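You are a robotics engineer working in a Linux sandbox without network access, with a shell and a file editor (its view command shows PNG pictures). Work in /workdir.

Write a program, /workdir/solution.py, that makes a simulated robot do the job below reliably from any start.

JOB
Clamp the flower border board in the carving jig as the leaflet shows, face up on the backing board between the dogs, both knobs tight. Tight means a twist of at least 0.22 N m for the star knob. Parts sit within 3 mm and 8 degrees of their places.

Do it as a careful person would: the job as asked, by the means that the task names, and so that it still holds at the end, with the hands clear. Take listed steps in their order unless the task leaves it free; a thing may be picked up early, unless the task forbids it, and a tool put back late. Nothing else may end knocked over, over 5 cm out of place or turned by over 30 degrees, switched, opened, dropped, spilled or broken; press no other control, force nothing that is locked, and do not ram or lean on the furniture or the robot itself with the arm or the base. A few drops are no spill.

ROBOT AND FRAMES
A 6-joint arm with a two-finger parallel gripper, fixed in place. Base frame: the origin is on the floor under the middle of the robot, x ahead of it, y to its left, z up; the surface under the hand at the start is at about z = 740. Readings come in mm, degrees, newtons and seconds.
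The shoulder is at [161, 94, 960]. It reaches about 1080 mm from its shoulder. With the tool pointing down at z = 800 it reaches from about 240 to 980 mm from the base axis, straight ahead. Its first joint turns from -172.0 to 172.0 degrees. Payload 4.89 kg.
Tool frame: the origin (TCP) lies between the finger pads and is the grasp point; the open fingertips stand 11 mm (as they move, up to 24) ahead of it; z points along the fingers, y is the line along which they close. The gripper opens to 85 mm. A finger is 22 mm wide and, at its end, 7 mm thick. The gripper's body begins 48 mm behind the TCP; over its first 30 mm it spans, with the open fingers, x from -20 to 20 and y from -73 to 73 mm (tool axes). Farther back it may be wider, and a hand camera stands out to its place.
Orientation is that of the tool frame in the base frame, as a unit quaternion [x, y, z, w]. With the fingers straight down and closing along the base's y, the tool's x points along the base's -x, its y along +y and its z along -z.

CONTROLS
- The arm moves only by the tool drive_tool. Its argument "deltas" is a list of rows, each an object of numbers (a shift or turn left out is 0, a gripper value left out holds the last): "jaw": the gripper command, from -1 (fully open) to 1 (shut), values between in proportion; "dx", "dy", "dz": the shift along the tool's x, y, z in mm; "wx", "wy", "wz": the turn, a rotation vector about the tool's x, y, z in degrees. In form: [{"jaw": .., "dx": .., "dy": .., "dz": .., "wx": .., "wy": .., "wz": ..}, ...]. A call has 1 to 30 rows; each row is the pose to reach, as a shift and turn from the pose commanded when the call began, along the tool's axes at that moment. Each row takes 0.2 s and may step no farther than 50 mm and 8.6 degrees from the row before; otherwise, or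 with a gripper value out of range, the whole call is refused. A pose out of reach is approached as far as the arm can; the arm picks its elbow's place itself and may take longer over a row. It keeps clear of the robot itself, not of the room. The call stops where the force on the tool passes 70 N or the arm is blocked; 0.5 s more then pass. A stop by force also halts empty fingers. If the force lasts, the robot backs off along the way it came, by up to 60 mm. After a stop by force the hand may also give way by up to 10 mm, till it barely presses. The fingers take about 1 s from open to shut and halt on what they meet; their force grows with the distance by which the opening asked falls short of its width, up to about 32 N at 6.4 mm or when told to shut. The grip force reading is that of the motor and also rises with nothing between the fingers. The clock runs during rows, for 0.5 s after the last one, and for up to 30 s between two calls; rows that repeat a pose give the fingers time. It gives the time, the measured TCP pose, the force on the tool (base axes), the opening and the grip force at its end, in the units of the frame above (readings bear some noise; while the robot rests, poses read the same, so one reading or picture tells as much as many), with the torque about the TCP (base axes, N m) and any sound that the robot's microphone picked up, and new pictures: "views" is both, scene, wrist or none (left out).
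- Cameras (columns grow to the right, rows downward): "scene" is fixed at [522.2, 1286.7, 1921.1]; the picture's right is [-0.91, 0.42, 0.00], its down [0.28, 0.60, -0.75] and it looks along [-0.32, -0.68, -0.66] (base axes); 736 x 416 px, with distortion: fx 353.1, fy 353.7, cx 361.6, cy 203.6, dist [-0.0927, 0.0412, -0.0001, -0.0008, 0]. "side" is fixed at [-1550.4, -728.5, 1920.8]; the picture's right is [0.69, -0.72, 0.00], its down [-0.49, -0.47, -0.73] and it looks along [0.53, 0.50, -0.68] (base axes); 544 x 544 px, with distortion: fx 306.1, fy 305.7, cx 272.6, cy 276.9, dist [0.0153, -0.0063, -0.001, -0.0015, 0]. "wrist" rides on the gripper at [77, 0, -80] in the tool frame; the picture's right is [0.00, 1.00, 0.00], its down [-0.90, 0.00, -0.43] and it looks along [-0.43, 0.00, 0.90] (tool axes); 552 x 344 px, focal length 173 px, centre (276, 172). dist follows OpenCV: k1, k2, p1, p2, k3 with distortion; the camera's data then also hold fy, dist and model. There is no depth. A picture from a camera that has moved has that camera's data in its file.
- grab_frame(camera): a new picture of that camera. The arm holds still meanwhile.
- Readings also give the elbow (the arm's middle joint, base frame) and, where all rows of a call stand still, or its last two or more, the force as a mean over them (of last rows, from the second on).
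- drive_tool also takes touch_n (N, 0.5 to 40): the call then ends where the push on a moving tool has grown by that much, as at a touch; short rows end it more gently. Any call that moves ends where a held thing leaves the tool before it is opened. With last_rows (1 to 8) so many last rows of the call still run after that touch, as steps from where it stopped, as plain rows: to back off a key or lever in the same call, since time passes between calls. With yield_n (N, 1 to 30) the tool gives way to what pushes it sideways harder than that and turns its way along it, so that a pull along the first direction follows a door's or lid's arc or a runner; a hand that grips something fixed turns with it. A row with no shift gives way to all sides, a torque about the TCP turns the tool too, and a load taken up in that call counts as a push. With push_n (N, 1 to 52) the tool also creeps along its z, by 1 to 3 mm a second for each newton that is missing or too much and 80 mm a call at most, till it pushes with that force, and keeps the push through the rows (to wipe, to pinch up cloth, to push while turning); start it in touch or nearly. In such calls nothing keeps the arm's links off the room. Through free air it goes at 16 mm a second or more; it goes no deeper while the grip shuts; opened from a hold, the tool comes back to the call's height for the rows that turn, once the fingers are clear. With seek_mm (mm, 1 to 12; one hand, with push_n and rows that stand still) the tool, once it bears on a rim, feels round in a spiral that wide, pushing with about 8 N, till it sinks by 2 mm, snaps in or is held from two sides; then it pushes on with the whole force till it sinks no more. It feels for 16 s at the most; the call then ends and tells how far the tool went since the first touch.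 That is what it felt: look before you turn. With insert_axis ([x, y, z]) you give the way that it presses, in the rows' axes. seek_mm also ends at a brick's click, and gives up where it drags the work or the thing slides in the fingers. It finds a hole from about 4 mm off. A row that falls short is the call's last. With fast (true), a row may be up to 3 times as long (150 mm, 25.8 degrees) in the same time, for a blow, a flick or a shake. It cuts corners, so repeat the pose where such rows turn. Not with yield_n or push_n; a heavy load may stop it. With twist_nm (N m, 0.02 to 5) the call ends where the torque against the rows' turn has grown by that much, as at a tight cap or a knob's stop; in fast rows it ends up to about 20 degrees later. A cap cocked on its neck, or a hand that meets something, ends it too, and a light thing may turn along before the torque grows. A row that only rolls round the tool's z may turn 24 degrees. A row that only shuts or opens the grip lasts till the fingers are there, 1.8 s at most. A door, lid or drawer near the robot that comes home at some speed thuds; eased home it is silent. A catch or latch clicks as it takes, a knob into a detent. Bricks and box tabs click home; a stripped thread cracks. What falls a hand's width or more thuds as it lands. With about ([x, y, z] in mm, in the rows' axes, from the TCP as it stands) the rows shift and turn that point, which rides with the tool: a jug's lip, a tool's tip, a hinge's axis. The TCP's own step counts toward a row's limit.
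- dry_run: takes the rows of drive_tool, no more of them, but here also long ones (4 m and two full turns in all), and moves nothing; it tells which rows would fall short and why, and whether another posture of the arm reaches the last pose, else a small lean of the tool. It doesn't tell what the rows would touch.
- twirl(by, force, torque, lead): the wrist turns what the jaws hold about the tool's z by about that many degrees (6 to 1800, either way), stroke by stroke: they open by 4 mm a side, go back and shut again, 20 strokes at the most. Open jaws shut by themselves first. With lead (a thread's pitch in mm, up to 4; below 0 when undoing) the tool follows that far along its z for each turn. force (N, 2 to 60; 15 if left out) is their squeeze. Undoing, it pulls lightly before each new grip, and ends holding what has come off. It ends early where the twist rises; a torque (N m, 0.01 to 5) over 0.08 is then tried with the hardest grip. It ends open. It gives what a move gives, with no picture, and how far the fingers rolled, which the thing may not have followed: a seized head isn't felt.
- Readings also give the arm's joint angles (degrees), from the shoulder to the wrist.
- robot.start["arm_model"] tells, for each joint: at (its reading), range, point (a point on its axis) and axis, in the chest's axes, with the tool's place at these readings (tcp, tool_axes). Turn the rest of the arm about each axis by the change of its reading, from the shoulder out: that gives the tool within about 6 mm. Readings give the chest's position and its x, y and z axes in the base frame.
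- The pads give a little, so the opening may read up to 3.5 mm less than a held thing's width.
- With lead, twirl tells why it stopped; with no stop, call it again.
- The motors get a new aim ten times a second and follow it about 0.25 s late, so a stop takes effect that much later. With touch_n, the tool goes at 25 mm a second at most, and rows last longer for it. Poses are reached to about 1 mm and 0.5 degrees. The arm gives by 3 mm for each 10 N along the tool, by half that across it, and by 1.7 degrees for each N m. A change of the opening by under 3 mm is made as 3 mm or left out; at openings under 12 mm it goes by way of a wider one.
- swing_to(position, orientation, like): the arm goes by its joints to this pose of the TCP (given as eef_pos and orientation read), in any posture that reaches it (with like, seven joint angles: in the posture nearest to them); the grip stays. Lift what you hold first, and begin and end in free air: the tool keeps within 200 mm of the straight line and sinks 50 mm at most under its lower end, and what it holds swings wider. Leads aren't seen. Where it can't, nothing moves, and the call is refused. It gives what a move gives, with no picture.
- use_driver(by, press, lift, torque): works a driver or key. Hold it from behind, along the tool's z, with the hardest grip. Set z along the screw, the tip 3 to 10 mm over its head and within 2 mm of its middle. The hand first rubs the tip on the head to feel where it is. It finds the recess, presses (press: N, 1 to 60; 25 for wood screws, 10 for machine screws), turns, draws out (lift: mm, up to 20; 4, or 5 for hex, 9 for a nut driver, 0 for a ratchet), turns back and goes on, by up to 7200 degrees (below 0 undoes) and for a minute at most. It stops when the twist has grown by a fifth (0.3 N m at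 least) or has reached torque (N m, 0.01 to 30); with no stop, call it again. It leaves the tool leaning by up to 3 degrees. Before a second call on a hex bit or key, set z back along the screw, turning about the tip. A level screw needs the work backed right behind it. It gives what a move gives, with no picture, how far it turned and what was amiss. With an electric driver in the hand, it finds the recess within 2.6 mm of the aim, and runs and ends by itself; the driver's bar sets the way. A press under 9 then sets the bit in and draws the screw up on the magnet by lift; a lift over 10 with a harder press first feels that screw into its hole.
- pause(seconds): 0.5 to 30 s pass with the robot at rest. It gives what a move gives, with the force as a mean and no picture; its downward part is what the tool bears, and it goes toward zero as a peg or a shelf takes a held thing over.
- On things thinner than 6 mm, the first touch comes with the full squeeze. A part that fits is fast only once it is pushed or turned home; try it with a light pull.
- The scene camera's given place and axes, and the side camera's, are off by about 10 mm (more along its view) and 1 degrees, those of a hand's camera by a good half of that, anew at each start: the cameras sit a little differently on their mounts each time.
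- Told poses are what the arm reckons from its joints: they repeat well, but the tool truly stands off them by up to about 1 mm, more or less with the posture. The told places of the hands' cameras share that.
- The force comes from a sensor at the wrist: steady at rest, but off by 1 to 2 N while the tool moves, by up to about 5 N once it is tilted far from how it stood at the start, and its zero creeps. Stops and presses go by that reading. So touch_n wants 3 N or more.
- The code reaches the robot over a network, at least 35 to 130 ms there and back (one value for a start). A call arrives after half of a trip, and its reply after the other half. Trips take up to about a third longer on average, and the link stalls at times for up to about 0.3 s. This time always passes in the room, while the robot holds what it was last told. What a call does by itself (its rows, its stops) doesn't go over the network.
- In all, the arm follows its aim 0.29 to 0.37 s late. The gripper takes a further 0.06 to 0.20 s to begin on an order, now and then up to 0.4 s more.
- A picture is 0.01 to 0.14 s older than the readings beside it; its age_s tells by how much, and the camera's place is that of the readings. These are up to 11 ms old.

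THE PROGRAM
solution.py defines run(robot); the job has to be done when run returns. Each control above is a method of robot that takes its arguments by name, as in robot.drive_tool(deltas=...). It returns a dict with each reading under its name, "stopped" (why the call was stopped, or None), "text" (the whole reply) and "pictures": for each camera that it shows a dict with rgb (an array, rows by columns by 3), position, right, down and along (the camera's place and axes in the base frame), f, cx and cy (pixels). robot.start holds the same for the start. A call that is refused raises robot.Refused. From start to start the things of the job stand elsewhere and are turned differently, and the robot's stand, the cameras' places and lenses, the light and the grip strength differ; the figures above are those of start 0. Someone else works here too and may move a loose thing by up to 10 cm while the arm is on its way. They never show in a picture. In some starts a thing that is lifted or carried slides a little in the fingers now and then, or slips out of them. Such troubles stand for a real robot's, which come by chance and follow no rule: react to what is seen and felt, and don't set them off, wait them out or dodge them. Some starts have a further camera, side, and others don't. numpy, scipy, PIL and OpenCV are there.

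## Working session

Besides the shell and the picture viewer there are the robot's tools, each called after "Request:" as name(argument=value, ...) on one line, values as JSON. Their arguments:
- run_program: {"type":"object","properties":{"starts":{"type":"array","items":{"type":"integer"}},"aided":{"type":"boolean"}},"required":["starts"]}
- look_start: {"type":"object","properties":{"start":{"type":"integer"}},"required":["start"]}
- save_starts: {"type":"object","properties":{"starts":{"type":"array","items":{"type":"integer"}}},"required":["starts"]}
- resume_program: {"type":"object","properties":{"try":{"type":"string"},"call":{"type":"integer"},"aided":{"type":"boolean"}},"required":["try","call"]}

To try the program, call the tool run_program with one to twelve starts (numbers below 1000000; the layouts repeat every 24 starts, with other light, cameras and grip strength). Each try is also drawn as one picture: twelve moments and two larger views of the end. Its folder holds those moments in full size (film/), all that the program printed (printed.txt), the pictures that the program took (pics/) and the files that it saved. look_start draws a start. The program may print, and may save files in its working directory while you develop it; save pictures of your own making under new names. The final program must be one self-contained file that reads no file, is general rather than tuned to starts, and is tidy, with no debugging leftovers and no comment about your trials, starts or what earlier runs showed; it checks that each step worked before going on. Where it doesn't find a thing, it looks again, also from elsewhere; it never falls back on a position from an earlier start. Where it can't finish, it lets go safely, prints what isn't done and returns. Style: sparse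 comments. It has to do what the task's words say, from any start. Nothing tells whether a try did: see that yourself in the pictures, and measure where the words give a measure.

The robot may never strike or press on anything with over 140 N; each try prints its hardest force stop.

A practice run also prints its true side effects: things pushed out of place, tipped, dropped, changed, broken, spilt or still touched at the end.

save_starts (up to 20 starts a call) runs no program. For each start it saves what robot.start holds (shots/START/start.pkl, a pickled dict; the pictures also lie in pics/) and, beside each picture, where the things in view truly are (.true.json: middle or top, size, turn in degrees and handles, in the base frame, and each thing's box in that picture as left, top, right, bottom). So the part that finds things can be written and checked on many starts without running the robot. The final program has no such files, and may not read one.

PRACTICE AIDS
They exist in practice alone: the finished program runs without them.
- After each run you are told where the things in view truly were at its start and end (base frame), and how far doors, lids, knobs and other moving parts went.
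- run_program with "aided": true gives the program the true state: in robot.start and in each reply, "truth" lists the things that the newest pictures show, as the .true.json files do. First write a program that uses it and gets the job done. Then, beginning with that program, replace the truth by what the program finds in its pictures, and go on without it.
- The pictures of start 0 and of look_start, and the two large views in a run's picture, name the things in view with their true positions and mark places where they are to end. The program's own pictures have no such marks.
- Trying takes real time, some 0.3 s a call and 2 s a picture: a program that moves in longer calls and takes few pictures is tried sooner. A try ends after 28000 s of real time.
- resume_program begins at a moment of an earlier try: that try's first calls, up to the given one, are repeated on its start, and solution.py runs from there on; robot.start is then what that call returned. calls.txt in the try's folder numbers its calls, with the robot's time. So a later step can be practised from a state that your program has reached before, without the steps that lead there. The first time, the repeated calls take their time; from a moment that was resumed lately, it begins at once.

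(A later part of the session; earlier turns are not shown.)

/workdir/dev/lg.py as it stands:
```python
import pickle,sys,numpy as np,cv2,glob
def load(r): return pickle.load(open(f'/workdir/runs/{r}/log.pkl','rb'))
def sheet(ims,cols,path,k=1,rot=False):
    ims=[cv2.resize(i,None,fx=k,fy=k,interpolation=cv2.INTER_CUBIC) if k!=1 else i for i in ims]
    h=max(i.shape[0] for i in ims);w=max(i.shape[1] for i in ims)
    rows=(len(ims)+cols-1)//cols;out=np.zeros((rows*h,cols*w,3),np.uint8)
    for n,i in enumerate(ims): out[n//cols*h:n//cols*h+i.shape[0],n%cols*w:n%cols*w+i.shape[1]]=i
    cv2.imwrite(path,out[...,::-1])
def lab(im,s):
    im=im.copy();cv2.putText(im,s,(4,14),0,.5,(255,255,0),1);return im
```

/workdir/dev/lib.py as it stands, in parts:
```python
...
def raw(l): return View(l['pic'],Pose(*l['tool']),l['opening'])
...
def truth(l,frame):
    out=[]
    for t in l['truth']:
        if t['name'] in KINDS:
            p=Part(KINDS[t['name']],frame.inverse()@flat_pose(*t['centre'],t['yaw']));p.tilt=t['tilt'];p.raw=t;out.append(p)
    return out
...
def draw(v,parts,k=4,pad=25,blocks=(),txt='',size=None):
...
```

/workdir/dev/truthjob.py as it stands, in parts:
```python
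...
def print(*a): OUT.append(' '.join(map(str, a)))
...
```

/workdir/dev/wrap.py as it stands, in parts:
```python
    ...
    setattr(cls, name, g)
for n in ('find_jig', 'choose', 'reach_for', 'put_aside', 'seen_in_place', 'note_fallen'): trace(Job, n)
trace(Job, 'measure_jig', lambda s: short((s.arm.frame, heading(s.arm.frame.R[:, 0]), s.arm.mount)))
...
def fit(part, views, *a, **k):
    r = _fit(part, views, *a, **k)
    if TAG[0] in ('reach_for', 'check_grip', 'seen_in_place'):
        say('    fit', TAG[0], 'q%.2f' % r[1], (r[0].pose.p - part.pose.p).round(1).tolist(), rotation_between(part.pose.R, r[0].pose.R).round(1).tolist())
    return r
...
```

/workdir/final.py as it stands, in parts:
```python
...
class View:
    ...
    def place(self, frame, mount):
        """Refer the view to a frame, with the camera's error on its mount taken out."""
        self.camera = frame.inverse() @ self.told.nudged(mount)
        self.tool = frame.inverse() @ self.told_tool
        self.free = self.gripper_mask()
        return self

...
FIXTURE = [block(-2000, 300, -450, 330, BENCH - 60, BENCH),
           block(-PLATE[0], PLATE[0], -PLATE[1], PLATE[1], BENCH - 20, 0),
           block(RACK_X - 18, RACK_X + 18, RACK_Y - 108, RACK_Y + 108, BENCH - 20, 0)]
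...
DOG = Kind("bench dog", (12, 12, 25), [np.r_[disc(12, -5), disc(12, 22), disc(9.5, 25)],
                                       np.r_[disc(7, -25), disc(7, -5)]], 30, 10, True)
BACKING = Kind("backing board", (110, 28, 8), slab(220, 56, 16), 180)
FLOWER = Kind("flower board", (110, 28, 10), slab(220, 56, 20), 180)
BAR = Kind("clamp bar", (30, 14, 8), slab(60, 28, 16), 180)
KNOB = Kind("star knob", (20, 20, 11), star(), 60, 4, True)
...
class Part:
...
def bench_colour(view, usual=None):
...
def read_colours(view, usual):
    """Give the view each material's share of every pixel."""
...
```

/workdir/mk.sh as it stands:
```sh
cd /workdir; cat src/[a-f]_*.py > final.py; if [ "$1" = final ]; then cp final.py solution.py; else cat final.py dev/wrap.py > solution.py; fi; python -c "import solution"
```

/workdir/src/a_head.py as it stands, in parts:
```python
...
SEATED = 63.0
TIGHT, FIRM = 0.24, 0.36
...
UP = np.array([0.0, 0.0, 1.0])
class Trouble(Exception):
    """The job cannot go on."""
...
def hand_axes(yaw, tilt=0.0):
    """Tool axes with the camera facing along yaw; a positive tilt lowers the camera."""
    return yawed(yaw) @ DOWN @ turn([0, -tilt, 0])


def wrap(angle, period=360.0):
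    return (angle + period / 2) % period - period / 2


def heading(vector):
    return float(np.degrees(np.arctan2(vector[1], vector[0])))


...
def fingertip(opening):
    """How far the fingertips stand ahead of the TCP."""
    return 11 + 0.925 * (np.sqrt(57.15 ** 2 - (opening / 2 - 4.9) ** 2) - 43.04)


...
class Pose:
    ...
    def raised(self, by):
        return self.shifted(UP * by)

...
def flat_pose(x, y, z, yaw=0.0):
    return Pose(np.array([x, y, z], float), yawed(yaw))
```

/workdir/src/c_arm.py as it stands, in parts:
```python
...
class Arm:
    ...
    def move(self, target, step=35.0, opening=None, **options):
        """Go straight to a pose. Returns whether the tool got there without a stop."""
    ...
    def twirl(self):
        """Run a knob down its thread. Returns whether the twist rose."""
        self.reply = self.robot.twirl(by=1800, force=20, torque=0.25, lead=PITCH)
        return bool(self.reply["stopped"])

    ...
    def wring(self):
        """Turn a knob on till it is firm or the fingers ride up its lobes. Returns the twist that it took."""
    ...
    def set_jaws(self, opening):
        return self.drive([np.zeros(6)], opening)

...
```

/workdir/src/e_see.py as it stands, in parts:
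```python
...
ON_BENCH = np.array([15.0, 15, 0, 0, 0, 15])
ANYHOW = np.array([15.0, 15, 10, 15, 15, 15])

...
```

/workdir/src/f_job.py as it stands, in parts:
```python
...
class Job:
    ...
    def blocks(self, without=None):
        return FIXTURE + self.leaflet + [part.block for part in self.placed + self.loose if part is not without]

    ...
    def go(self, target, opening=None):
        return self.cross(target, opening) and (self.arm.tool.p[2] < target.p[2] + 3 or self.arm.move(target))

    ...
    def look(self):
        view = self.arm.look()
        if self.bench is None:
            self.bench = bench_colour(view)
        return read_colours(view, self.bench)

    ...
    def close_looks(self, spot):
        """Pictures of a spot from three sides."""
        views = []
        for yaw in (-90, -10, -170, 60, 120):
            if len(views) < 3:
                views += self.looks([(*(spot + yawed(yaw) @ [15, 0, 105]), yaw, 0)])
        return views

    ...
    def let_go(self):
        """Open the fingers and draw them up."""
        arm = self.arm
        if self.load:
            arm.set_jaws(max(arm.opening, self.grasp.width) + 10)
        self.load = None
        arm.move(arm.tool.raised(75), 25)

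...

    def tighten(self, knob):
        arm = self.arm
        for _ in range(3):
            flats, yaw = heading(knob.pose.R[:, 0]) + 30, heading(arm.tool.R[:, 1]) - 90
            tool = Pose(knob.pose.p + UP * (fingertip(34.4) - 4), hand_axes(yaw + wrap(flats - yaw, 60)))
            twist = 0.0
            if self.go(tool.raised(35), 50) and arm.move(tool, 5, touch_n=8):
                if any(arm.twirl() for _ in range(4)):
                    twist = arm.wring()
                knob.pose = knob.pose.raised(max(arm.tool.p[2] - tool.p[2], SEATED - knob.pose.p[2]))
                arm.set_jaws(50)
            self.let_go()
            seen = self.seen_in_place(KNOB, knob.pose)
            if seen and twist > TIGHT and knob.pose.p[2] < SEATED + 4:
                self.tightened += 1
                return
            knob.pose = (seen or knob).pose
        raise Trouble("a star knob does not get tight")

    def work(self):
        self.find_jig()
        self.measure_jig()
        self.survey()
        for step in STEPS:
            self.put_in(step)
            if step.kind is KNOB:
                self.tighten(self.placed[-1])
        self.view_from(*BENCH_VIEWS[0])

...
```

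```bash
cd /workdir; cat >> dev/lib.py <<'E'
def jv(l):
    v=raw(l).place(Pose(*l['frame']),l['mount']);return read_colours(v,l['bench'] if l['bench'] is not None else bench_colour(v))
def known(l):
    N={k.name:k for k in (DOG,BACKING,FLOWER,BAR,KNOB)}
    return [Part(N[n],Pose(p,R)) for n,p,R,_ in l['known']],[pl for *_,pl in l['known']]
E
cat > dev/t11.py <<'E'
from lib import *
ims=[]
for s in (1,19,6,23):
    L=load(f'015_start{s}')
    for idx,z in (([44],70),([45],63),([45,46,47,48],63),([49],63),([49,50,51,52],63)):
        ls=[L[i] for i in idx];vs=[jv(l) for l in ls];parts,_=known(ls[0]);blocks=FIXTURE[1:]+[p.block for p in parts if not(p.kind is KNOB and p.pose.p[2]>40)]
        t=[p for p in truth(ls[0],Pose(*ls[0]['frame'])) if p.kind is KNOB and p.pose.p[2]>40][0]
        out=[]
        for z0 in (63,70):
          for y in (0,30):
            p,q=fit(Part(KNOB,flat_pose(118,0,z0,y)),vs,blocks,np.array([2,2,10,0,0,15]))
            out.append(f'{p.pose.p.round(1)} y{wrap(heading(p.pose.R[:,0])-heading(t.pose.R[:,0]),60):.0f} q{q:.2f}')
        print(s,idx,z,*out)
        if len(idx)==1: ims.append(draw(vs[0],[p],blocks=blocks,pad=10))
sheet(ims,4,'/workdir/v/a.png',0.8)
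E
cd dev; python t11.py
```

```text
1 [44] 70 [118.    0.2  70.2] y0 q0.96 [118.5   0.2  67.9] y-4 q0.84 [117.8   0.3  70.5] y0 q0.96 [117.8   0.4  70.7] y0 q0.96
1 [45] 63 [117.7   0.8  63.9] y0 q0.96 [117.7   0.8  64. ] y0 q0.97 [118.6   0.2  69. ] y20 q0.44 [117.7   0.9  64.3] y0 q0.97
1 [45, 46, 47, 48] 63 [118.6  -0.3  59.4] y-9 q0.62 [118.    0.2  62.6] y1 q0.96 [118.    0.3  62.7] y-0 q0.93 [118.    0.2  62.6] y1 q0.96
1 [49] 63 [118.8  -0.3  63.3] y-1 q0.97 [118.8  -0.3  63.3] y-1 q0.97 [119.   -0.3  63.7] y-1 q0.96 [119.   -0.3  63.6] y-1 q0.97
1 [49, 50, 51, 52] 63 [118.2  -0.1  62.5] y0 q0.95 [118.2  -0.1  62.5] y0 q0.95 [118.2  -0.1  62.5] y0 q0.95 [118.2  -0.1  62.5] y0 q0.95
19 [44] 70 [117.1  -0.1  72. ] y-1 q0.85 [117.    0.3  71.4] y4 q0.78 [117.   -0.1  72.3] y-2 q0.85 [116.8  -0.1  73.1] y-3 q0.85
19 [45] 63 [118.4   0.4  63.8] y0 q0.98 [118.4   0.4  63.8] y0 q0.98 [118.5   0.5  64.2] y0 q0.98 [118.5   0.5  64.1] y0 q0.98
19 [45, 46, 47, 48] 63 [118.   -0.   62.5] y-0 q0.96 [118.   -0.   62.5] y-0 q0.96 [118.   -0.   62.5] y-0 q0.96 [118.   -0.   62.5] y-0 q0.96
19 [49] 63 [118.7  -0.5  64. ] y-1 q0.96 [118.7  -0.5  63.9] y-0 q0.97 [118.9  -0.5  64.3] y-1 q0.97 [118.8  -0.5  64.3] y-0 q0.97
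19 [49, 50, 51, 52] 63 [118.   -0.2  62.3] y-0 q0.96 [118.   -0.2  62.2] y-0 q0.96 [118.   -0.2  62.3] y-0 q0.96 [118.   -0.2  62.3] y-0 q0.96
6 [44] 70 [117.9   0.2  70. ] y-0 q1.00 [117.9   0.2  69.9] y0 q0.99 [117.9   0.4  70.4] y-0 q1.00 [117.9   0.4  70.4] y0 q1.00
6 [45] 63 [117.7   0.4  62.8] y0 q0.99 [117.7   0.4  62.8] y-0 q0.98 [117.6   0.5  63.2] y0 q0.98 [117.6   0.5  63.2] y-0 q0.98
6 [45, 46, 47, 48] 63 [118.    0.1  62.3] y0 q0.97 [118.    0.1  62.3] y0 q0.97 [118.    0.1  62.3] y0 q0.97 [118.    0.1  62.3] y0 q0.97
6 [49] 63 [117.7   0.4  63.3] y0 q0.99 [117.7   0.4  63.3] y-0 q0.99 [117.6   0.6  63.7] y0 q0.99 [117.6   0.6  63.7] y-0 q0.99
6 [49, 50, 51, 52] 63 [118.    0.1  62.4] y0 q0.97 [118.    0.1  62.4] y0 q0.97 [118.    0.1  62.4] y0 q0.97 [118.    0.1  62.4] y0 q0.97
23 [44] 70 [118.2  -0.2  70.8] y-0 q0.97 [118.2  -0.2  70.8] y0 q0.97 [118.3  -0.1  71.1] y0 q0.97 [118.3  -0.1  71.1] y0 q0.97
23 [45] 63 [118.3   0.3  63. ] y-0 q0.98 [118.3   0.3  63. ] y0 q0.98 [118.3   0.4  63.3] y-0 q0.98 [118.3   0.4  63.3] y0 q0.98
23 [45, 46, 47, 48] 63 [117.9  -0.   62. ] y-0 q0.96 [117.9  -0.   62. ] y-0 q0.96 [117.9  -0.   62.1] y-0 q0.96 [117.9  -0.   62.1] y-0 q0.96
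23 [49] 63 [118.5  -0.1  63.4] y-1 q0.95 [118.5  -0.1  63.3] y-1 q0.94 [118.6  -0.1  63.7] y-2 q0.94 [118.6  -0.1  63.5] y-1 q0.94
23 [49, 50, 51, 52] 63 [118.    0.1  62.1] y-1 q0.95 [118.    0.1  62.1] y-1 q0.95 [118.    0.1  62.1] y-1 q0.95 [118.    0.1  62.1] y-1 q0.95
```

View /workdir/v/a.png

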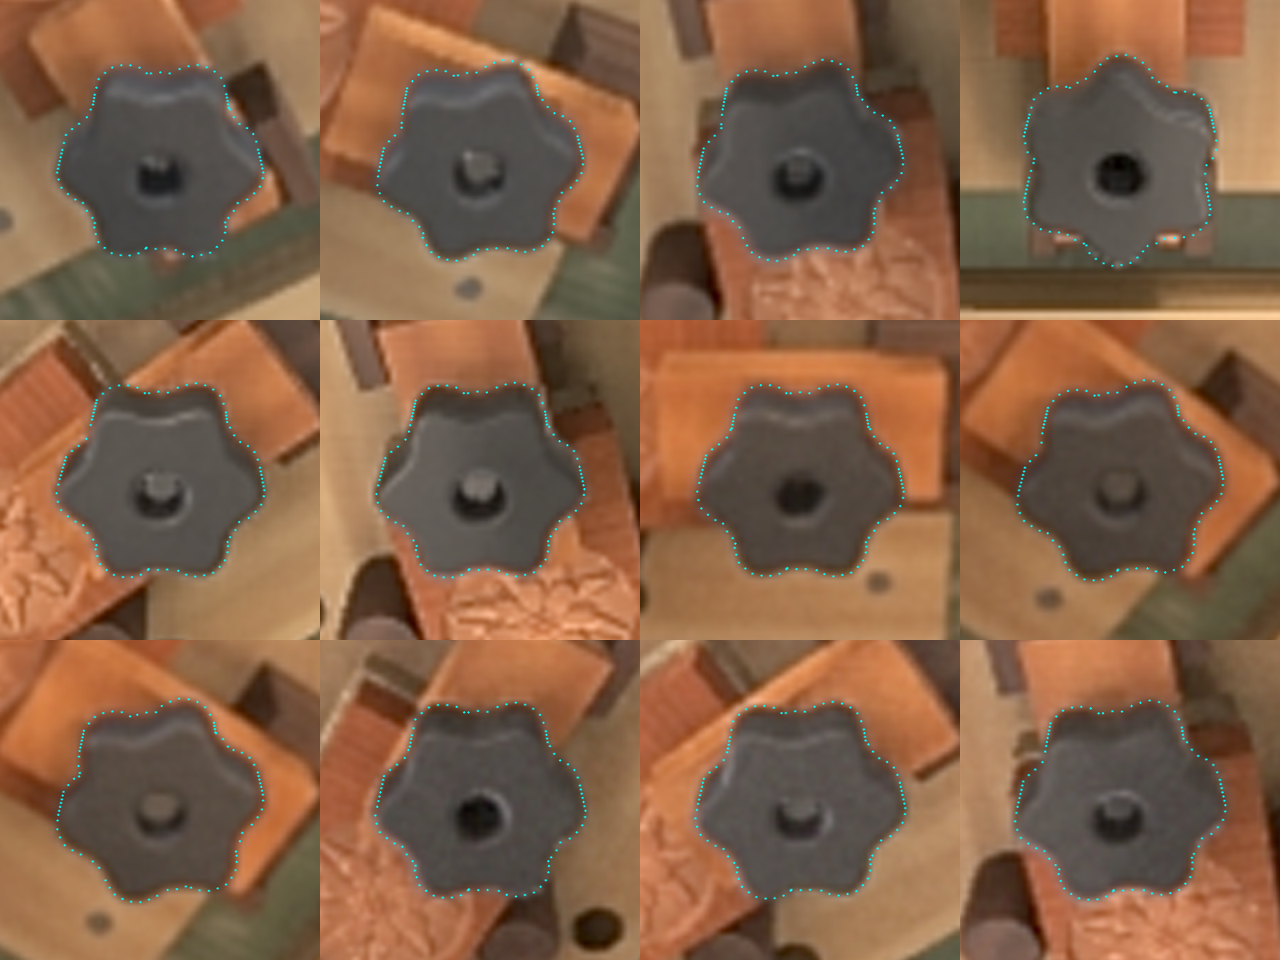

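```bash
cd /workdir; python - <<'E'
s=open('src/f_job.py').read()
a=s.index('    def tighten(self, knob):'); b=s.index('    def work(self):')
s=s[:a]+'''    def knob_pose(self, knob):
        """How a knob is seen to sit on its stud, however far it has been turned and run down."""
        views, (x, y, _) = [self.look()], knob.pose.p
        for _ in range(2):
            fits = [fit(Part(KNOB, flat_pose(x, y, SEATED + 3, yaw)), views, self.blocks(knob)[1:], ON_STUD)
                    for yaw in (0, 20, 40)]
            seen, merit = max(fits, key=lambda each: each[1])
            if merit > 0.7:
                return seen.pose
            if len(views) == 1:
                views += self.close_looks(knob.pose.p)
        raise Trouble("a star knob is no longer seen on its stud")

    def tighten(self, knob):
        arm = self.arm
        for _ in range(3):
            flats, yaw = heading(knob.pose.R[:, 0]) + 30, heading(arm.tool.R[:, 1]) - 90
            tool = Pose(knob.pose.p + UP * (fingertip(34.4) - 4), hand_axes(yaw + wrap(flats - yaw, 60)))
            twist = 0.0
            if self.go(tool.raised(35), 50) and arm.move(tool, 5, touch_n=8) and any(arm.twirl() for _ in range(4)):
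                twist = arm.wring()
            arm.set_jaws(50)
            self.let_go()
            knob.pose = self.knob_pose(knob)
            if twist > TIGHT and knob.pose.p[2] < SEATED + 3.5:
                self.tightened += 1
                return
        raise Trouble("a star knob does not get tight")

'''+s[b:]
open('src/f_job.py','w').write(s)
s=open('src/e_see.py').read()
s=s.replace('''ANYHOW =''','''ON_STUD = np.array([2.0, 2, 10, 0, 0, 15])
ANYHOW =''')
open('src/e_see.py','w').write(s)
s=open('dev/wrap.py').read()
s=s.replace("'seen_in_place', 'note_fallen')","'seen_in_place', 'note_fallen', 'knob_pose')").replace("'check_grip', 'seen_in_place'):","'check_grip', 'seen_in_place', 'knob_pose'):")
open('dev/wrap.py','w').write(s)
E
sh mk.sh; for s in 1 19 6 23; do echo == $s; grep -v 'fit \|twist\|> .*twirl' runs/015_start$s/out.txt | grep -c . ; grep 'False\|None $\|survey\|> .*drive' runs/015_start$s/out.txt | grep -v 'twirl\|check_grip' | cut -c1-200;  grep 'fit check_grip' runs/015_start$s/out.txt; done
```

```text
== 1
73
21 t45 L9 survey () = None (flower board[-215.5, 122.2, -16.0]y-1t0 backing board[128.1, 146.4, -18.0]y2t0 clamp bar[-82.1, -173.9, -18.0]y68t0 clamp bar[-263.2, -15.1, -18.0]y90t0 star knob[-209.9, -
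      > 33 drive_tool 70.6 ['the tool went since the first touch: [-0.4, 0.1, -19.3]']
      > 49 drive_tool 93.2 ['the tool went since the first touch: [-0.4, 0.2, -18.9]']
      > 65 drive_tool 118.5 ['the tool went since the first touch: [-0.4, 0.4, -19.0]']
      > 81 drive_tool 145.5 ['the tool went since the first touch: [-1.2, -0.5, 0.1]']
    fit check_grip q0.86 [0.6, -0.2, -0.1] [0.2, 0.0, -0.0]
    fit check_grip q0.85 [0.3, -0.0, -0.4] [0.7, -0.0, 0.0]
    fit check_grip q0.84 [0.5, 0.1, 0.4] [2.0, 0.0, 0.0]
    fit check_grip q0.86 [0.5, 0.2, 0.0] [0.8, 0.0, -0.0]
    fit check_grip q0.58 [0.0, -0.4, -0.3] [0.0, -0.2, -0.4]
    fit check_grip q0.92 [-0.0, -0.2, 0.0] [-0.0, -0.0, 0.0]
    fit check_grip q0.73 [1.6, -0.4, 0.4] [-0.0, -0.5, -0.3]
    fit check_grip q0.79 [-0.4, -0.4, 0.9] [0.0, -0.6, 0.3]
    fit check_grip q0.95 [0.1, 0.4, 0.1] [-0.1, -0.2, -0.1]
== 19
71
21 t43 L9 survey () = None (flower board[-153.2, 141.8, -16.0]y6t0 backing board[116.0, 147.0, -18.0]y174t0 clamp bar[-351.3, 72.6, -18.0]y74t0 clamp bar[-253.7, -80.1, -18.0]y41t0 star knob[-193.8, -
      > 33 drive_tool 69.7 ['the tool went since the first touch: [-1.8, 0.6, -20.0]']
      > 49 drive_tool 95.8 ['the tool went since the first touch: [-1.0, -0.4, 0.2]']
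    fit check_grip q0.92 [-0.2, -0.7, 0.2] [-0.1, -0.0, 0.0]
    fit check_grip q0.80 [-0.3, -0.2, -0.1] [0.8, -0.0, -0.0]
    fit check_grip q0.89 [0.3, 0.2, -0.2] [2.0, 0.0, -0.0]
    fit check_grip q0.86 [-0.4, 0.0, 0.2] [0.7, 0.0, 0.0]
    fit check_grip q0.85 [0.0, -0.3, 0.0] [0.0, 0.0, 0.1]
    fit check_grip q0.96 [-0.0, -0.2, 0.1] [-0.0, -0.2, -0.3]
    fit check_grip q0.77 [0.7, -0.3, 0.6] [0.0, 0.2, -0.1]
    fit check_grip q0.89 [-0.2, -0.7, 0.8] [-0.0, -0.4, 0.5]
    fit check_grip q0.94 [0.2, -0.2, 0.5] [0.0, 0.6, 0.2]
== 6
72
21 t44 L9 survey () = None (flower board[-109.1, 153.7, -16.0]y179t0 backing board[142.0, 183.6, -18.0]y21t0 clamp bar[-215.8, -2.1, -18.0]y151t0 clamp bar[-337.8, 164.9, -18.0]y95t0 star knob[-132.5,
      > 33 drive_tool 69.2 ['the tool went since the first touch: [-0.6, -0.1, -19.4]']
      > 49 drive_tool 96.0 ['the tool went since the first touch: [-1.1, 0.3, 0.1]']
      > 65 drive_tool 124.1 ['the tool went since the first touch: [-1.4, -0.1, 0.2]']
    fit check_grip q0.92 [-0.0, -0.5, -0.1] [-0.1, 0.0, 0.0]
    fit check_grip q0.80 [-0.1, 0.1, 0.1] [0.5, -0.0, -0.0]
    fit check_grip q0.95 [0.1, 0.1, -0.5] [2.1, 0.0, 0.0]
    fit check_grip q0.83 [-0.2, 0.1, -0.2] [-0.5, -0.0, 0.0]
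    fit check_grip q0.85 [0.0, 0.4, -3.8] [-0.0, 0.1, -0.1]
    fit check_grip q0.90 [0.0, 0.3, 0.0] [0.0, -0.4, -0.1]
    fit check_grip q0.85 [-0.1, -0.0, 0.2] [-0.0, 0.0, -0.4]
    fit check_grip q0.72 [-0.6, 0.2, 0.8] [-0.0, -0.2, -0.3]
    fit check_grip q0.97 [-0.1, -0.1, 0.0] [-0.3, 0.4, 0.0]
== 23
69
22 t46 L9 survey () = None (flower board[-172.1, 147.9, -16.0]y-176t0 backing board[137.3, 147.8, -18.0]y6t0 clamp bar[-217.5, 66.8, -18.0]y151t0 clamp bar[-189.3, -121.4, -18.0]y162t0 star knob[-207.
    fit check_grip q0.87 [-0.1, -0.4, 0.2] [0.4, -0.0, -0.0]
    fit check_grip q0.83 [-0.5, -0.2, -0.1] [0.0, 0.0, -0.0]
    fit check_grip q0.90 [-0.2, 0.1, 0.0] [-0.4, 0.0, -0.0]
    fit check_grip q0.81 [-0.0, -0.3, -0.4] [-1.2, 0.0, -0.0]
    fit check_grip q0.96 [0.0, 0.1, 0.1] [0.0, 0.1, -0.2]
    fit check_grip q0.99 [0.0, 0.1, -0.6] [-0.0, 0.1, -0.4]
    fit check_grip q0.99 [-0.0, -0.0, 0.3] [0.0, -0.2, 0.0]
    fit check_grip q0.91 [-0.7, -0.1, 0.7] [0.0, -0.3, -0.1]
    fit check_grip q0.94 [-0.2, 0.0, -0.3] [-0.8, 1.3, 0.3]
```

Request:
run_program(starts=[1,19,2,8,10,4], aided=true)

```text
start 1: the program ran to its end; ended at 808 s after 322 calls; force stops 0; side effects: none; picture: runs/016_start1/film.png
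truly, at the start (base frame, mm): pale backing board middle [683.0, 35.0, 748.0], turned -133.0 degrees; flower border board middle [457.0, -225.0, 750.0], turned -136.0 degrees; bench dog middle [800.0, 46.0, 771.0], turned 45.0 degrees; bench dog middle [838.0, 8.0, 771.0], turned 45.0 degrees; bench dog middle [876.0, -31.0, 771.0], turned 45.0 degrees; bench dog middle [914.0, -69.0, 771.0], turned 45.0 degrees; clamp bar middle [760.0, -340.0, 748.0], turned 113.0 degrees; clamp bar middle [520.0, -355.0, 748.0], turned 135.0 degrees; star knob middle [600.0, -324.0, 751.0], turned 67.0 degrees; star knob middle [677.0, -436.0, 751.0], turned 57.0 degrees
truly, at the end (base frame, mm): pale backing board middle [697.0, -159.0, 774.0], turned -135.0 degrees; flower border board middle [696.0, -159.0, 792.0], turned -135.0 degrees; bench dog middle [713.0, -84.0, 771.0], turned 45.0 degrees; bench dog middle [620.0, -176.0, 771.0], turned 46.0 degrees; bench dog middle [679.0, -234.0, 771.0], turned 45.0 degrees; bench dog middle [771.0, -142.0, 771.0], turned 45.0 degrees; clamp bar middle [780.0, -75.0, 810.0], turned 45.0 degrees; clamp bar middle [613.0, -242.0, 810.0], turned -135.0 degrees; star knob middle [779.0, -75.0, 829.0], turned 14.0 degrees; star knob middle [612.0, -242.0, 829.0], turned 14.0 degrees; carving jig leaflet middle [905.0, -429.0, 873.0], turned -135.0 degrees
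The flower border board is clamped and both knobs are tight.

start 19: the program ran to its end; ended at 826 s after 346 calls; force stops 0; side effects: none; picture: runs/016_start19/film.png
truly, at the start (base frame, mm): pale backing board middle [507.0, 446.0, 748.0], turned -96.0 degrees; flower border board middle [512.0, 177.0, 750.0], turned -84.0 degrees; bench dog middle [583.0, 548.0, 771.0], turned 90.0 degrees; bench dog middle [637.0, 548.0, 771.0], turned 90.0 degrees; bench dog middle [691.0, 548.0, 771.0], turned 90.0 degrees; bench dog middle [745.0, 548.0, 771.0], turned 90.0 degrees; clamp bar middle [734.0, 76.0, 748.0], turned 132.0 degrees; clamp bar middle [582.0, -21.0, 748.0], turned 164.0 degrees; star knob middle [647.0, 149.0, 751.0], turned 88.0 degrees; star knob middle [810.0, 136.0, 751.0], turned -96.0 degrees
truly, at the end (base frame, mm): pale backing board middle [654.0, 330.0, 774.0], turned -90.0 degrees; flower border board middle [654.0, 331.0, 792.0], turned -90.0 degrees; bench dog middle [613.0, 395.0, 771.0], turned 79.0 degrees; bench dog middle [613.0, 265.0, 771.0], turned 83.0 degrees; bench dog middle [694.0, 265.0, 771.0], turned 81.0 degrees; bench dog middle [695.0, 395.0, 771.0], turned 90.0 degrees; clamp bar middle [654.0, 447.0, 810.0], turned 90.0 degrees; clamp bar middle [655.0, 212.0, 810.0], turned 90.0 degrees; star knob middle [654.0, 448.0, 829.0], turned 55.0 degrees; star knob middle [654.0, 212.0, 829.0], turned -129.0 degrees; carving jig leaflet middle [971.0, 249.0, 873.0], turned -91.0 degrees
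The flower border board is clamped and both knobs are tight.

start 2: the program ran to its end; ended at 767 s after 332 calls; force stops 0; side effects: none; picture: runs/016_start2/film.png
truly, at the start (base frame, mm): pale backing board middle [582.0, 53.0, 748.0], turned -140.0 degrees; flower border board middle [435.0, -171.0, 750.0], turned -130.0 degrees; bench dog middle [729.0, 46.0, 771.0], turned 45.0 degrees; bench dog middle [767.0, 8.0, 771.0], turned 45.0 degrees; bench dog middle [805.0, -30.0, 771.0], turned 45.0 degrees; bench dog middle [844.0, -69.0, 771.0], turned 45.0 degrees; clamp bar middle [376.0, -403.0, 748.0], turned 68.0 degrees; clamp bar middle [433.0, -296.0, 748.0], turned -72.0 degrees; star knob middle [523.0, -327.0, 751.0], turned 47.0 degrees; star knob middle [571.0, -392.0, 751.0], turned 68.0 degrees; short petal middle [303.0, -579.0, 748.0], turned -143.0 degrees; long petal middle [349.0, -625.0, 748.0], turned 57.0 degrees; short petal middle [395.0, -671.0, 748.0], turned -124.0 degrees; long petal middle [243.0, -639.0, 748.0], turned -137.0 degrees; short petal middle [289.0, -685.0, 748.0], turned 50.0 degrees; long petal middle [335.0, -731.0, 748.0], turned 42.0 degrees
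truly, at the end (base frame, mm): pale backing board middle [625.0, -159.0, 774.0], turned -135.0 degrees; flower border board middle [625.0, -160.0, 792.0], turned -136.0 degrees; bench dog middle [642.0, -83.0, 771.0], turned 45.0 degrees; bench dog middle [550.0, -176.0, 771.0], turned 45.0 degrees; bench dog middle [609.0, -233.0, 771.0], turned 45.0 degrees; bench dog middle [700.0, -142.0, 771.0], turned 53.0 degrees; clamp bar middle [543.0, -242.0, 810.0], turned 45.0 degrees; clamp bar middle [709.0, -75.0, 810.0], turned -135.0 degrees; star knob middle [709.0, -75.0, 829.0], turned 16.0 degrees; star knob middle [542.0, -242.0, 829.0], turned 16.0 degrees; carving jig leaflet middle [795.0, -428.0, 873.0], turned -131.0 degrees
The flower border board is clamped and both knobs are tight.

start 8: the program ran to its end; ended at 800 s after 322 calls; force stops 0; side effects: none; picture: runs/016_start8/film.png
truly, at the start (base frame, mm): pale backing board middle [786.0, -57.0, 748.0], turned 29.0 degrees; flower border board middle [556.0, -313.0, 750.0], turned -122.0 degrees; bench dog middle [906.0, -60.0, 771.0], turned 45.0 degrees; bench dog middle [944.0, -98.0, 771.0], turned 45.0 degrees; bench dog middle [982.0, -136.0, 771.0], turned 45.0 degrees; bench dog middle [1020.0, -175.0, 771.0], turned 45.0 degrees; clamp bar middle [657.0, -565.0, 748.0], turned -4.0 degrees; clamp bar middle [576.0, -450.0, 748.0], turned -62.0 degrees; star knob middle [622.0, -405.0, 751.0], turned 22.0 degrees; star knob middle [699.0, -467.0, 751.0], turned 158.0 degrees; short petal middle [480.0, -685.0, 748.0], turned -143.0 degrees; long petal middle [420.0, -745.0, 748.0], turned -137.0 degrees
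truly, at the end (base frame, mm): pale backing board middle [802.0, -265.0, 774.0], turned 45.0 degrees; flower border board middle [803.0, -265.0, 792.0], turned -136.0 degrees; bench dog middle [819.0, -190.0, 771.0], turned 45.0 degrees; bench dog middle [727.0, -282.0, 771.0], turned 45.0 degrees; bench dog middle [785.0, -340.0, 771.0], turned 46.0 degrees; bench dog middle [877.0, -248.0, 771.0], turned 72.0 degrees; clamp bar middle [718.0, -349.0, 810.0], turned 45.0 degrees; clamp bar middle [886.0, -182.0, 810.0], turned -135.0 degrees; star knob middle [718.0, -348.0, 829.0], turned 9.0 degrees; star knob middle [885.0, -181.0, 829.0], turned 134.0 degrees; carving jig leaflet middle [974.0, -452.0, 873.0], turned -137.0 degrees
The flower border board is clamped and both knobs are tight.

start 10: the program ran to its end; ended at 711 s after 274 calls; force stops 0; side effects: none; picture: runs/016_start10/film.png
truly, at the start (base frame, mm): pale backing board middle [381.0, -405.0, 748.0], turned -170.0 degrees; flower border board middle [102.0, -401.0, 750.0], turned -169.0 degrees; bench dog middle [498.0, -483.0, 771.0], turned 0.0 degrees; bench dog middle [498.0, -537.0, 771.0], turned 0.0 degrees; bench dog middle [498.0, -591.0, 771.0], turned 0.0 degrees; bench dog middle [498.0, -645.0, 771.0], turned 0.0 degrees; clamp bar middle [42.0, -508.0, 748.0], turned -44.0 degrees; clamp bar middle [303.0, -681.0, 748.0], turned 25.0 degrees; star knob middle [101.0, -605.0, 751.0], turned 74.0 degrees; star knob middle [28.0, -658.0, 751.0], turned -139.0 degrees; short petal middle [-245.0, -624.0, 748.0], turned 172.0 degrees; long petal middle [-245.0, -689.0, 748.0], turned 12.0 degrees; short petal middle [-245.0, -754.0, 748.0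], turned -169.0 degrees; long petal middle [-330.0, -624.0, 748.0], turned 178.0 degrees; short petal middle [-330.0, -689.0, 748.0], turned 5.0 degrees; long petal middle [-245.0, -819.0, 748.0], turned 10.0 degrees
truly, at the end (base frame, mm): pale backing board middle [281.0, -554.0, 774.0], turned 180.0 degrees; flower border board middle [280.0, -555.0, 792.0], turned -180.0 degrees; bench dog middle [345.0, -513.0, 771.0], turned 1.0 degrees; bench dog middle [215.0, -513.0, 771.0], turned 0.0 degrees; bench dog middle [215.0, -595.0, 771.0], turned 0.0 degrees; bench dog middle [345.0, -595.0, 771.0], turned -1.0 degrees; clamp bar middle [162.0, -553.0, 810.0], turned 0.0 degrees; clamp bar middle [398.0, -554.0, 810.0], turned 0.0 degrees; star knob middle [398.0, -554.0, 829.0], turned 44.0 degrees; star knob middle [162.0, -554.0, 829.0], turned -141.0 degrees; carving jig leaflet middle [220.0, -884.0, 873.0], turned 173.0 degrees
The flower border board is clamped and both knobs are tight.

start 4: the program ran to its end; ended at 722 s after 273 calls; force stops 0; side effects: none; picture: runs/016_start4/film.png
truly, at the start (base frame, mm): pale backing board middle [775.0, 40.0, 748.0], turned 59.0 degrees; flower border board middle [593.0, -153.0, 750.0], turned -122.0 degrees; bench dog middle [906.0, 11.0, 771.0], turned 45.0 degrees; bench dog middle [944.0, -28.0, 771.0], turned 45.0 degrees; bench dog middle [982.0, -66.0, 771.0], turned 45.0 degrees; bench dog middle [1020.0, -104.0, 771.0], turned 45.0 degrees; clamp bar middle [566.0, -412.0, 748.0], turned -56.0 degrees; clamp bar middle [884.0, -313.0, 748.0], turned 175.0 degrees; star knob middle [650.0, -340.0, 751.0], turned 14.0 degrees; star knob middle [835.0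, -383.0, 751.0], turned -53.0 degrees
truly, at the end (base frame, mm): pale backing board middle [803.0, -194.0, 774.0], turned 45.0 degrees; flower border board middle [802.0, -194.0, 792.0], turned -135.0 degrees; bench dog middle [819.0, -119.0, 771.0], turned 45.0 degrees; bench dog middle [727.0, -210.0, 771.0], turned 45.0 degrees; bench dog middle [785.0, -269.0, 771.0], turned 45.0 degrees; bench dog middle [877.0, -177.0, 771.0], turned 45.0 degrees; clamp bar middle [720.0, -277.0, 810.0], turned -136.0 degrees; clamp bar middle [886.0, -111.0, 810.0], turned -135.0 degrees; star knob middle [718.0, -277.0, 829.0], turned -33.0 degrees; star knob middle [885.0, -110.0, 829.0], turned -98.0 degrees; carving jig leaflet middle [1001.0, -460.0, 873.0], turned -141.0 degrees
The flower border board is clamped and both knobs are tight.
```

```bash
cd /workdir; cat > dev/sum.sh <<'E'
for r in "$@"; do echo == $r; grep 'False\|= None\|wring\|knob_pose (\|> .*\(drive\|stopped\)\|put_aside\|Trace\|cpu' /workdir/runs/$r/out.txt | grep -v 'twirl\|check_grip\|first touch' | cut -c1-170 | sed 's/survey () = None.*\(cpu[0-9]*\)/survey \1/'; grep 'fit ' /workdir/runs/$r/out.txt | awk '{q=substr($3,2)+0; if ($2!="knob_pose" && (!($2 in m) || q<m[$2])) m[$2]=q} END {for (k in m) printf "%s %.2f  ", k, m[k]; print ""}'; done
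E
sh dev/sum.sh 016_start1 016_start19 016_start2 016_start8 016_start10 016_start4; ls v | head -80
```

```text
== 016_start1
2 t16 L1 find_jig () = None  cpu12
16 t42 L7 measure_jig () = None (P[696.8, -158.0, 766.1] 45.10 [-0.3, 0.8, -2.8, 0.1, 0.0, -0.1]) 
21 t48 L9 survey () = None (flower board[-215.6, 122.0, -16.0]y-1t0 backing board[128.0, 146.4, -18.0]y2t0 clamp bar[-82.3, -174.1, -18.0]y68t0 clamp bar[-263.4, -15.1, -
227 t518 L45 wring () = 0.35  
230 t521 L46 knob_pose (star knob[118.0, -0.1, 70.0]y-1t0) = P[117.8, 0.7, 63.8]  
230 t521 L46 tighten (star knob[118.0, -0.1, 70.0]y-1t0) = None star knob[117.8, 0.7, 63.8]y28t0 
317 t800 L50 wring () = 0.33  
320 t804 L51 knob_pose (star knob[-118.2, 0.3, 70.0]y-0t0) = P[-118.1, 0.8, 63.9]  
320 t804 L51 tighten (star knob[-118.2, 0.3, 70.0]y-0t0) = None star knob[-118.1, 0.8, 63.9]y28t0 
reach_for 0.91  check_grip 0.58  seen_in_place 0.87  
== 016_start19
2 t14 L1 find_jig () = None  cpu12
16 t40 L7 measure_jig () = None (P[654.1, 329.7, 766.3] 90.04 [1.4, 0.6, 4.4, -0.3, -0.3, -0.3]) 
21 t45 L9 survey () = None (flower board[-153.4, 141.6, -16.0]y6t0 backing board[115.5, 146.7, -18.0]y174t0 clamp bar[-351.7, 72.5, -18.0]y74t0 clamp bar[-254.2, -80.4, -
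      > 30 drive_tool 61.7 ['stopped in row 10: the held thing left the tool; the commanded pose is now the measured one']
30 t62 L11 lower (P[-65.0, 41.0, 5.0] True) = False w0.0 atP[-65.3, 41.6, 93.7] tilt-0 
32 t65 L11 put_aside () = None  
52 t105 L20 note_fallen (bench dog ..) = None  cpu6
52 t105 L20 survey () = None (flower board[-153.5, 141.7, -16.0]y6t0 backing board[115.6, 146.8, -18.0]y174t0 clamp bar[-351.6, 72.5, -18.0]y74t0 clamp bar[-254.1, -80.3,
95 t175 L31 lower (P[-65.0, -41.0, 5.0] True) = False w23.6 atP[-64.2, -41.3, -1.6] tilt-1 
252 t546 L57 wring () = 0.38  
255 t549 L58 knob_pose (star knob[117.7, -0.3, 70.0]y-1t0) = P[118.5, 0.3, 63.4]  
255 t549 L58 tighten (star knob[117.7, -0.3, 70.0]y-1t0) = None star knob[118.5, 0.3, 63.4]y25t0 
341 t819 L62 wring () = 0.40  
344 t822 L63 knob_pose (star knob[-117.8, 0.2, 70.0]y-0t0) = P[-118.0, 0.7, 64.1]  
344 t822 L63 tighten (star knob[-117.8, 0.2, 70.0]y-0t0) = None star knob[-118.0, 0.7, 64.1]y21t0 
reach_for 0.90  check_grip 0.82  seen_in_place 0.87  
== 016_start2
2 t16 L1 find_jig () = None  cpu12
16 t41 L7 measure_jig () = None (P[625.1, -157.7, 765.7] 45.04 [-6.5, -0.7, -2.7, 0.4, -0.1, 0.4]) 
21 t46 L9 survey () = None (flower board[-142.9, 125.6, -16.0]y5t0 backing board[119.3, 180.3, -18.0]y175t0 clamp bar[-232.6, 39.1, -18.0]y63t0 clamp bar[-348.7, 3.6, -18
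117 t191 L35 reach_for (clamp bar[-232.6, 39.1, -18.0]y63t0 G[0.0, 0.0, 18.4]w28/44) = False  
117 t191 L35 pick (clamp bar[-232.6, 39.1, -18.0]y63t0 G[0.0, 0.0, 18.4]w28/44) = False w44.5 tilt-0 
124 t201 L37 survey () = None (clamp bar[-206.0, 88.0, -18.0]y64t0 clamp bar[-349.0, 3.6, -18.0]y23t0 star knob[-202.8, -125.8, -15.0]y22t0 star knob[-191.5, -47.0, -15.0
238 t499 L49 wring () = 0.31  
241 t502 L50 knob_pose (star knob[117.9, -0.1, 70.0]y-1t0) = P[118.2, 0.5, 64.0]  
241 t502 L50 tighten (star knob[117.9, -0.1, 70.0]y-1t0) = None star knob[118.2, 0.5, 64.0]y-29t0 
327 t760 L54 wring () = 0.32  
330 t763 L55 knob_pose (star knob[-118.0, 0.2, 70.0]y-0t0) = P[-117.5, 0.9, 64.6]  
330 t763 L55 tighten (star knob[-118.0, 0.2, 70.0]y-0t0) = None star knob[-117.5, 0.9, 64.6]y-29t0 
reach_for 0.07  check_grip 0.72  seen_in_place 0.89  
== 016_start8
2 t16 L1 find_jig () = None  cpu12
16 t42 L7 measure_jig () = None (P[801.8, -264.7, 765.9] 45.03 [3.1, 1.0, 2.7, 0.2, 0.4, -0.1]) 
21 t48 L9 survey () = None (flower board[-208.4, 139.8, -16.0]y14t0 backing board[134.7, 158.4, -18.0]y165t0 clamp bar[-290.8, 28.3, -18.0]y73t0 clamp bar[-315.4, -109.4,
67 t123 L21 choose (bench dog[65.0, -41.0, 5.0]y0t0) = (bench dog[218.3, -90.4, 5.0]y0t0 G[8.1, 0.0, 27.6]w24/40 P[65.0, -41.0, 5.0] True)  cpu3
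144 t261 L43 reach_for (star knob[-215.6, -69.9, -15.0]y-6t0 G[0.0, 0.0, 18.8]w34.4/50.4) = False  
144 t261 L43 pick (star knob[-215.6, -69.9, -15.0]y-6t0 G[0.0, 0.0, 18.8]w34.4/50.4) = False w50.8 tilt-0 
150 t270 L45 survey () = None (star knob[-218.4, -18.7, -15.0]y-7t0 star knob[-226.0, 28.0, -15.0]y37t0) 
228 t523 L49 wring () = 0.37  
231 t527 L50 knob_pose (star knob[117.9, 0.2, 70.0]y0t0) = P[117.5, 1.0, 64.8]  
231 t527 L50 tighten (star knob[117.9, 0.2, 70.0]y0t0) = None star knob[117.5, 1.0, 64.8]y28t0 
317 t793 L54 wring () = 0.40  
320 t796 L55 knob_pose (star knob[-117.8, 0.4, 70.0]y60t0) = P[-118.2, 1.2, 64.4]  
320 t796 L55 tighten (star knob[-117.8, 0.4, 70.0]y60t0) = None star knob[-118.2, 1.2, 64.4]y24t0 
reach_for 0.00  check_grip 0.81  seen_in_place 0.92  
== 016_start10
3 t17 L1 find_jig () = None  cpu12
17 t43 L7 measure_jig () = None (P[280.3, -554.0, 765.8] -0.02 [-2.2, 2.8, -8.0, -0.2, 0.3, 0.1]) 
22 t48 L9 survey () = None (flower board[-177.8, 153.0, -16.0]y11t0 backing board[101.6, 149.2, -18.0]y10t0 clamp bar[-237.4, 45.8, -18.0]y137t0 clamp bar[23.2, -127.3, -
197 t448 L45 wring () = 0.37  
200 t451 L46 knob_pose (star knob[118.2, -0.3, 70.0]y0t0) = P[118.6, 0.2, 63.7]  
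200 t451 L46 tighten (star knob[118.2, -0.3, 70.0]y0t0) = None star knob[118.6, 0.2, 63.7]y44t0 
269 t705 L50 wring () = 0.41  
272 t708 L51 knob_pose (star knob[-118.2, 0.3, 70.0]y-1t0) = P[-117.7, 0.6, 63.5]  
272 t708 L51 tighten (star knob[-118.2, 0.3, 70.0]y-1t0) = None star knob[-117.7, 0.6, 63.5]y39t0 
reach_for 0.90  check_grip 0.79  seen_in_place 0.92  
== 016_start4
2 t16 L1 find_jig () = None  cpu12
16 t42 L7 measure_jig () = None (P[802.2, -194.3, 765.9] 44.81 [-1.0, 2.3, 8.4, 0.2, -0.4, -0.3]) 
21 t48 L9 survey () = None (flower board[-119.3, 176.1, -16.0]y13t0 backing board[146.3, 184.1, -18.0]y14t0 clamp bar[-321.4, 11.5, -18.0]y78t0 clamp bar[-26.6, -143.0, -
205 t479 L45 wring () = 0.37  
208 t481 L46 knob_pose (star knob[118.0, 0.7, 70.0]y-0t0) = P[117.4, 0.9, 63.4]  
208 t481 L46 tighten (star knob[118.0, 0.7, 70.0]y-0t0) = None star knob[117.4, 0.9, 63.4]y37t0 
268 t714 L50 wring () = 0.39  
271 t717 L51 knob_pose (star knob[-118.2, -0.4, 70.0]y-1t0) = P[-117.9, -0.5, 62.7]  
271 t717 L51 tighten (star knob[-118.2, -0.4, 70.0]y-1t0) = None star knob[-117.9, -0.5, 62.7]y44t0 
reach_for 0.87  check_grip 0.76  seen_in_place 0.86  
a.png
b.png
w0.png
w1.png
w2.png
w3.png
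```

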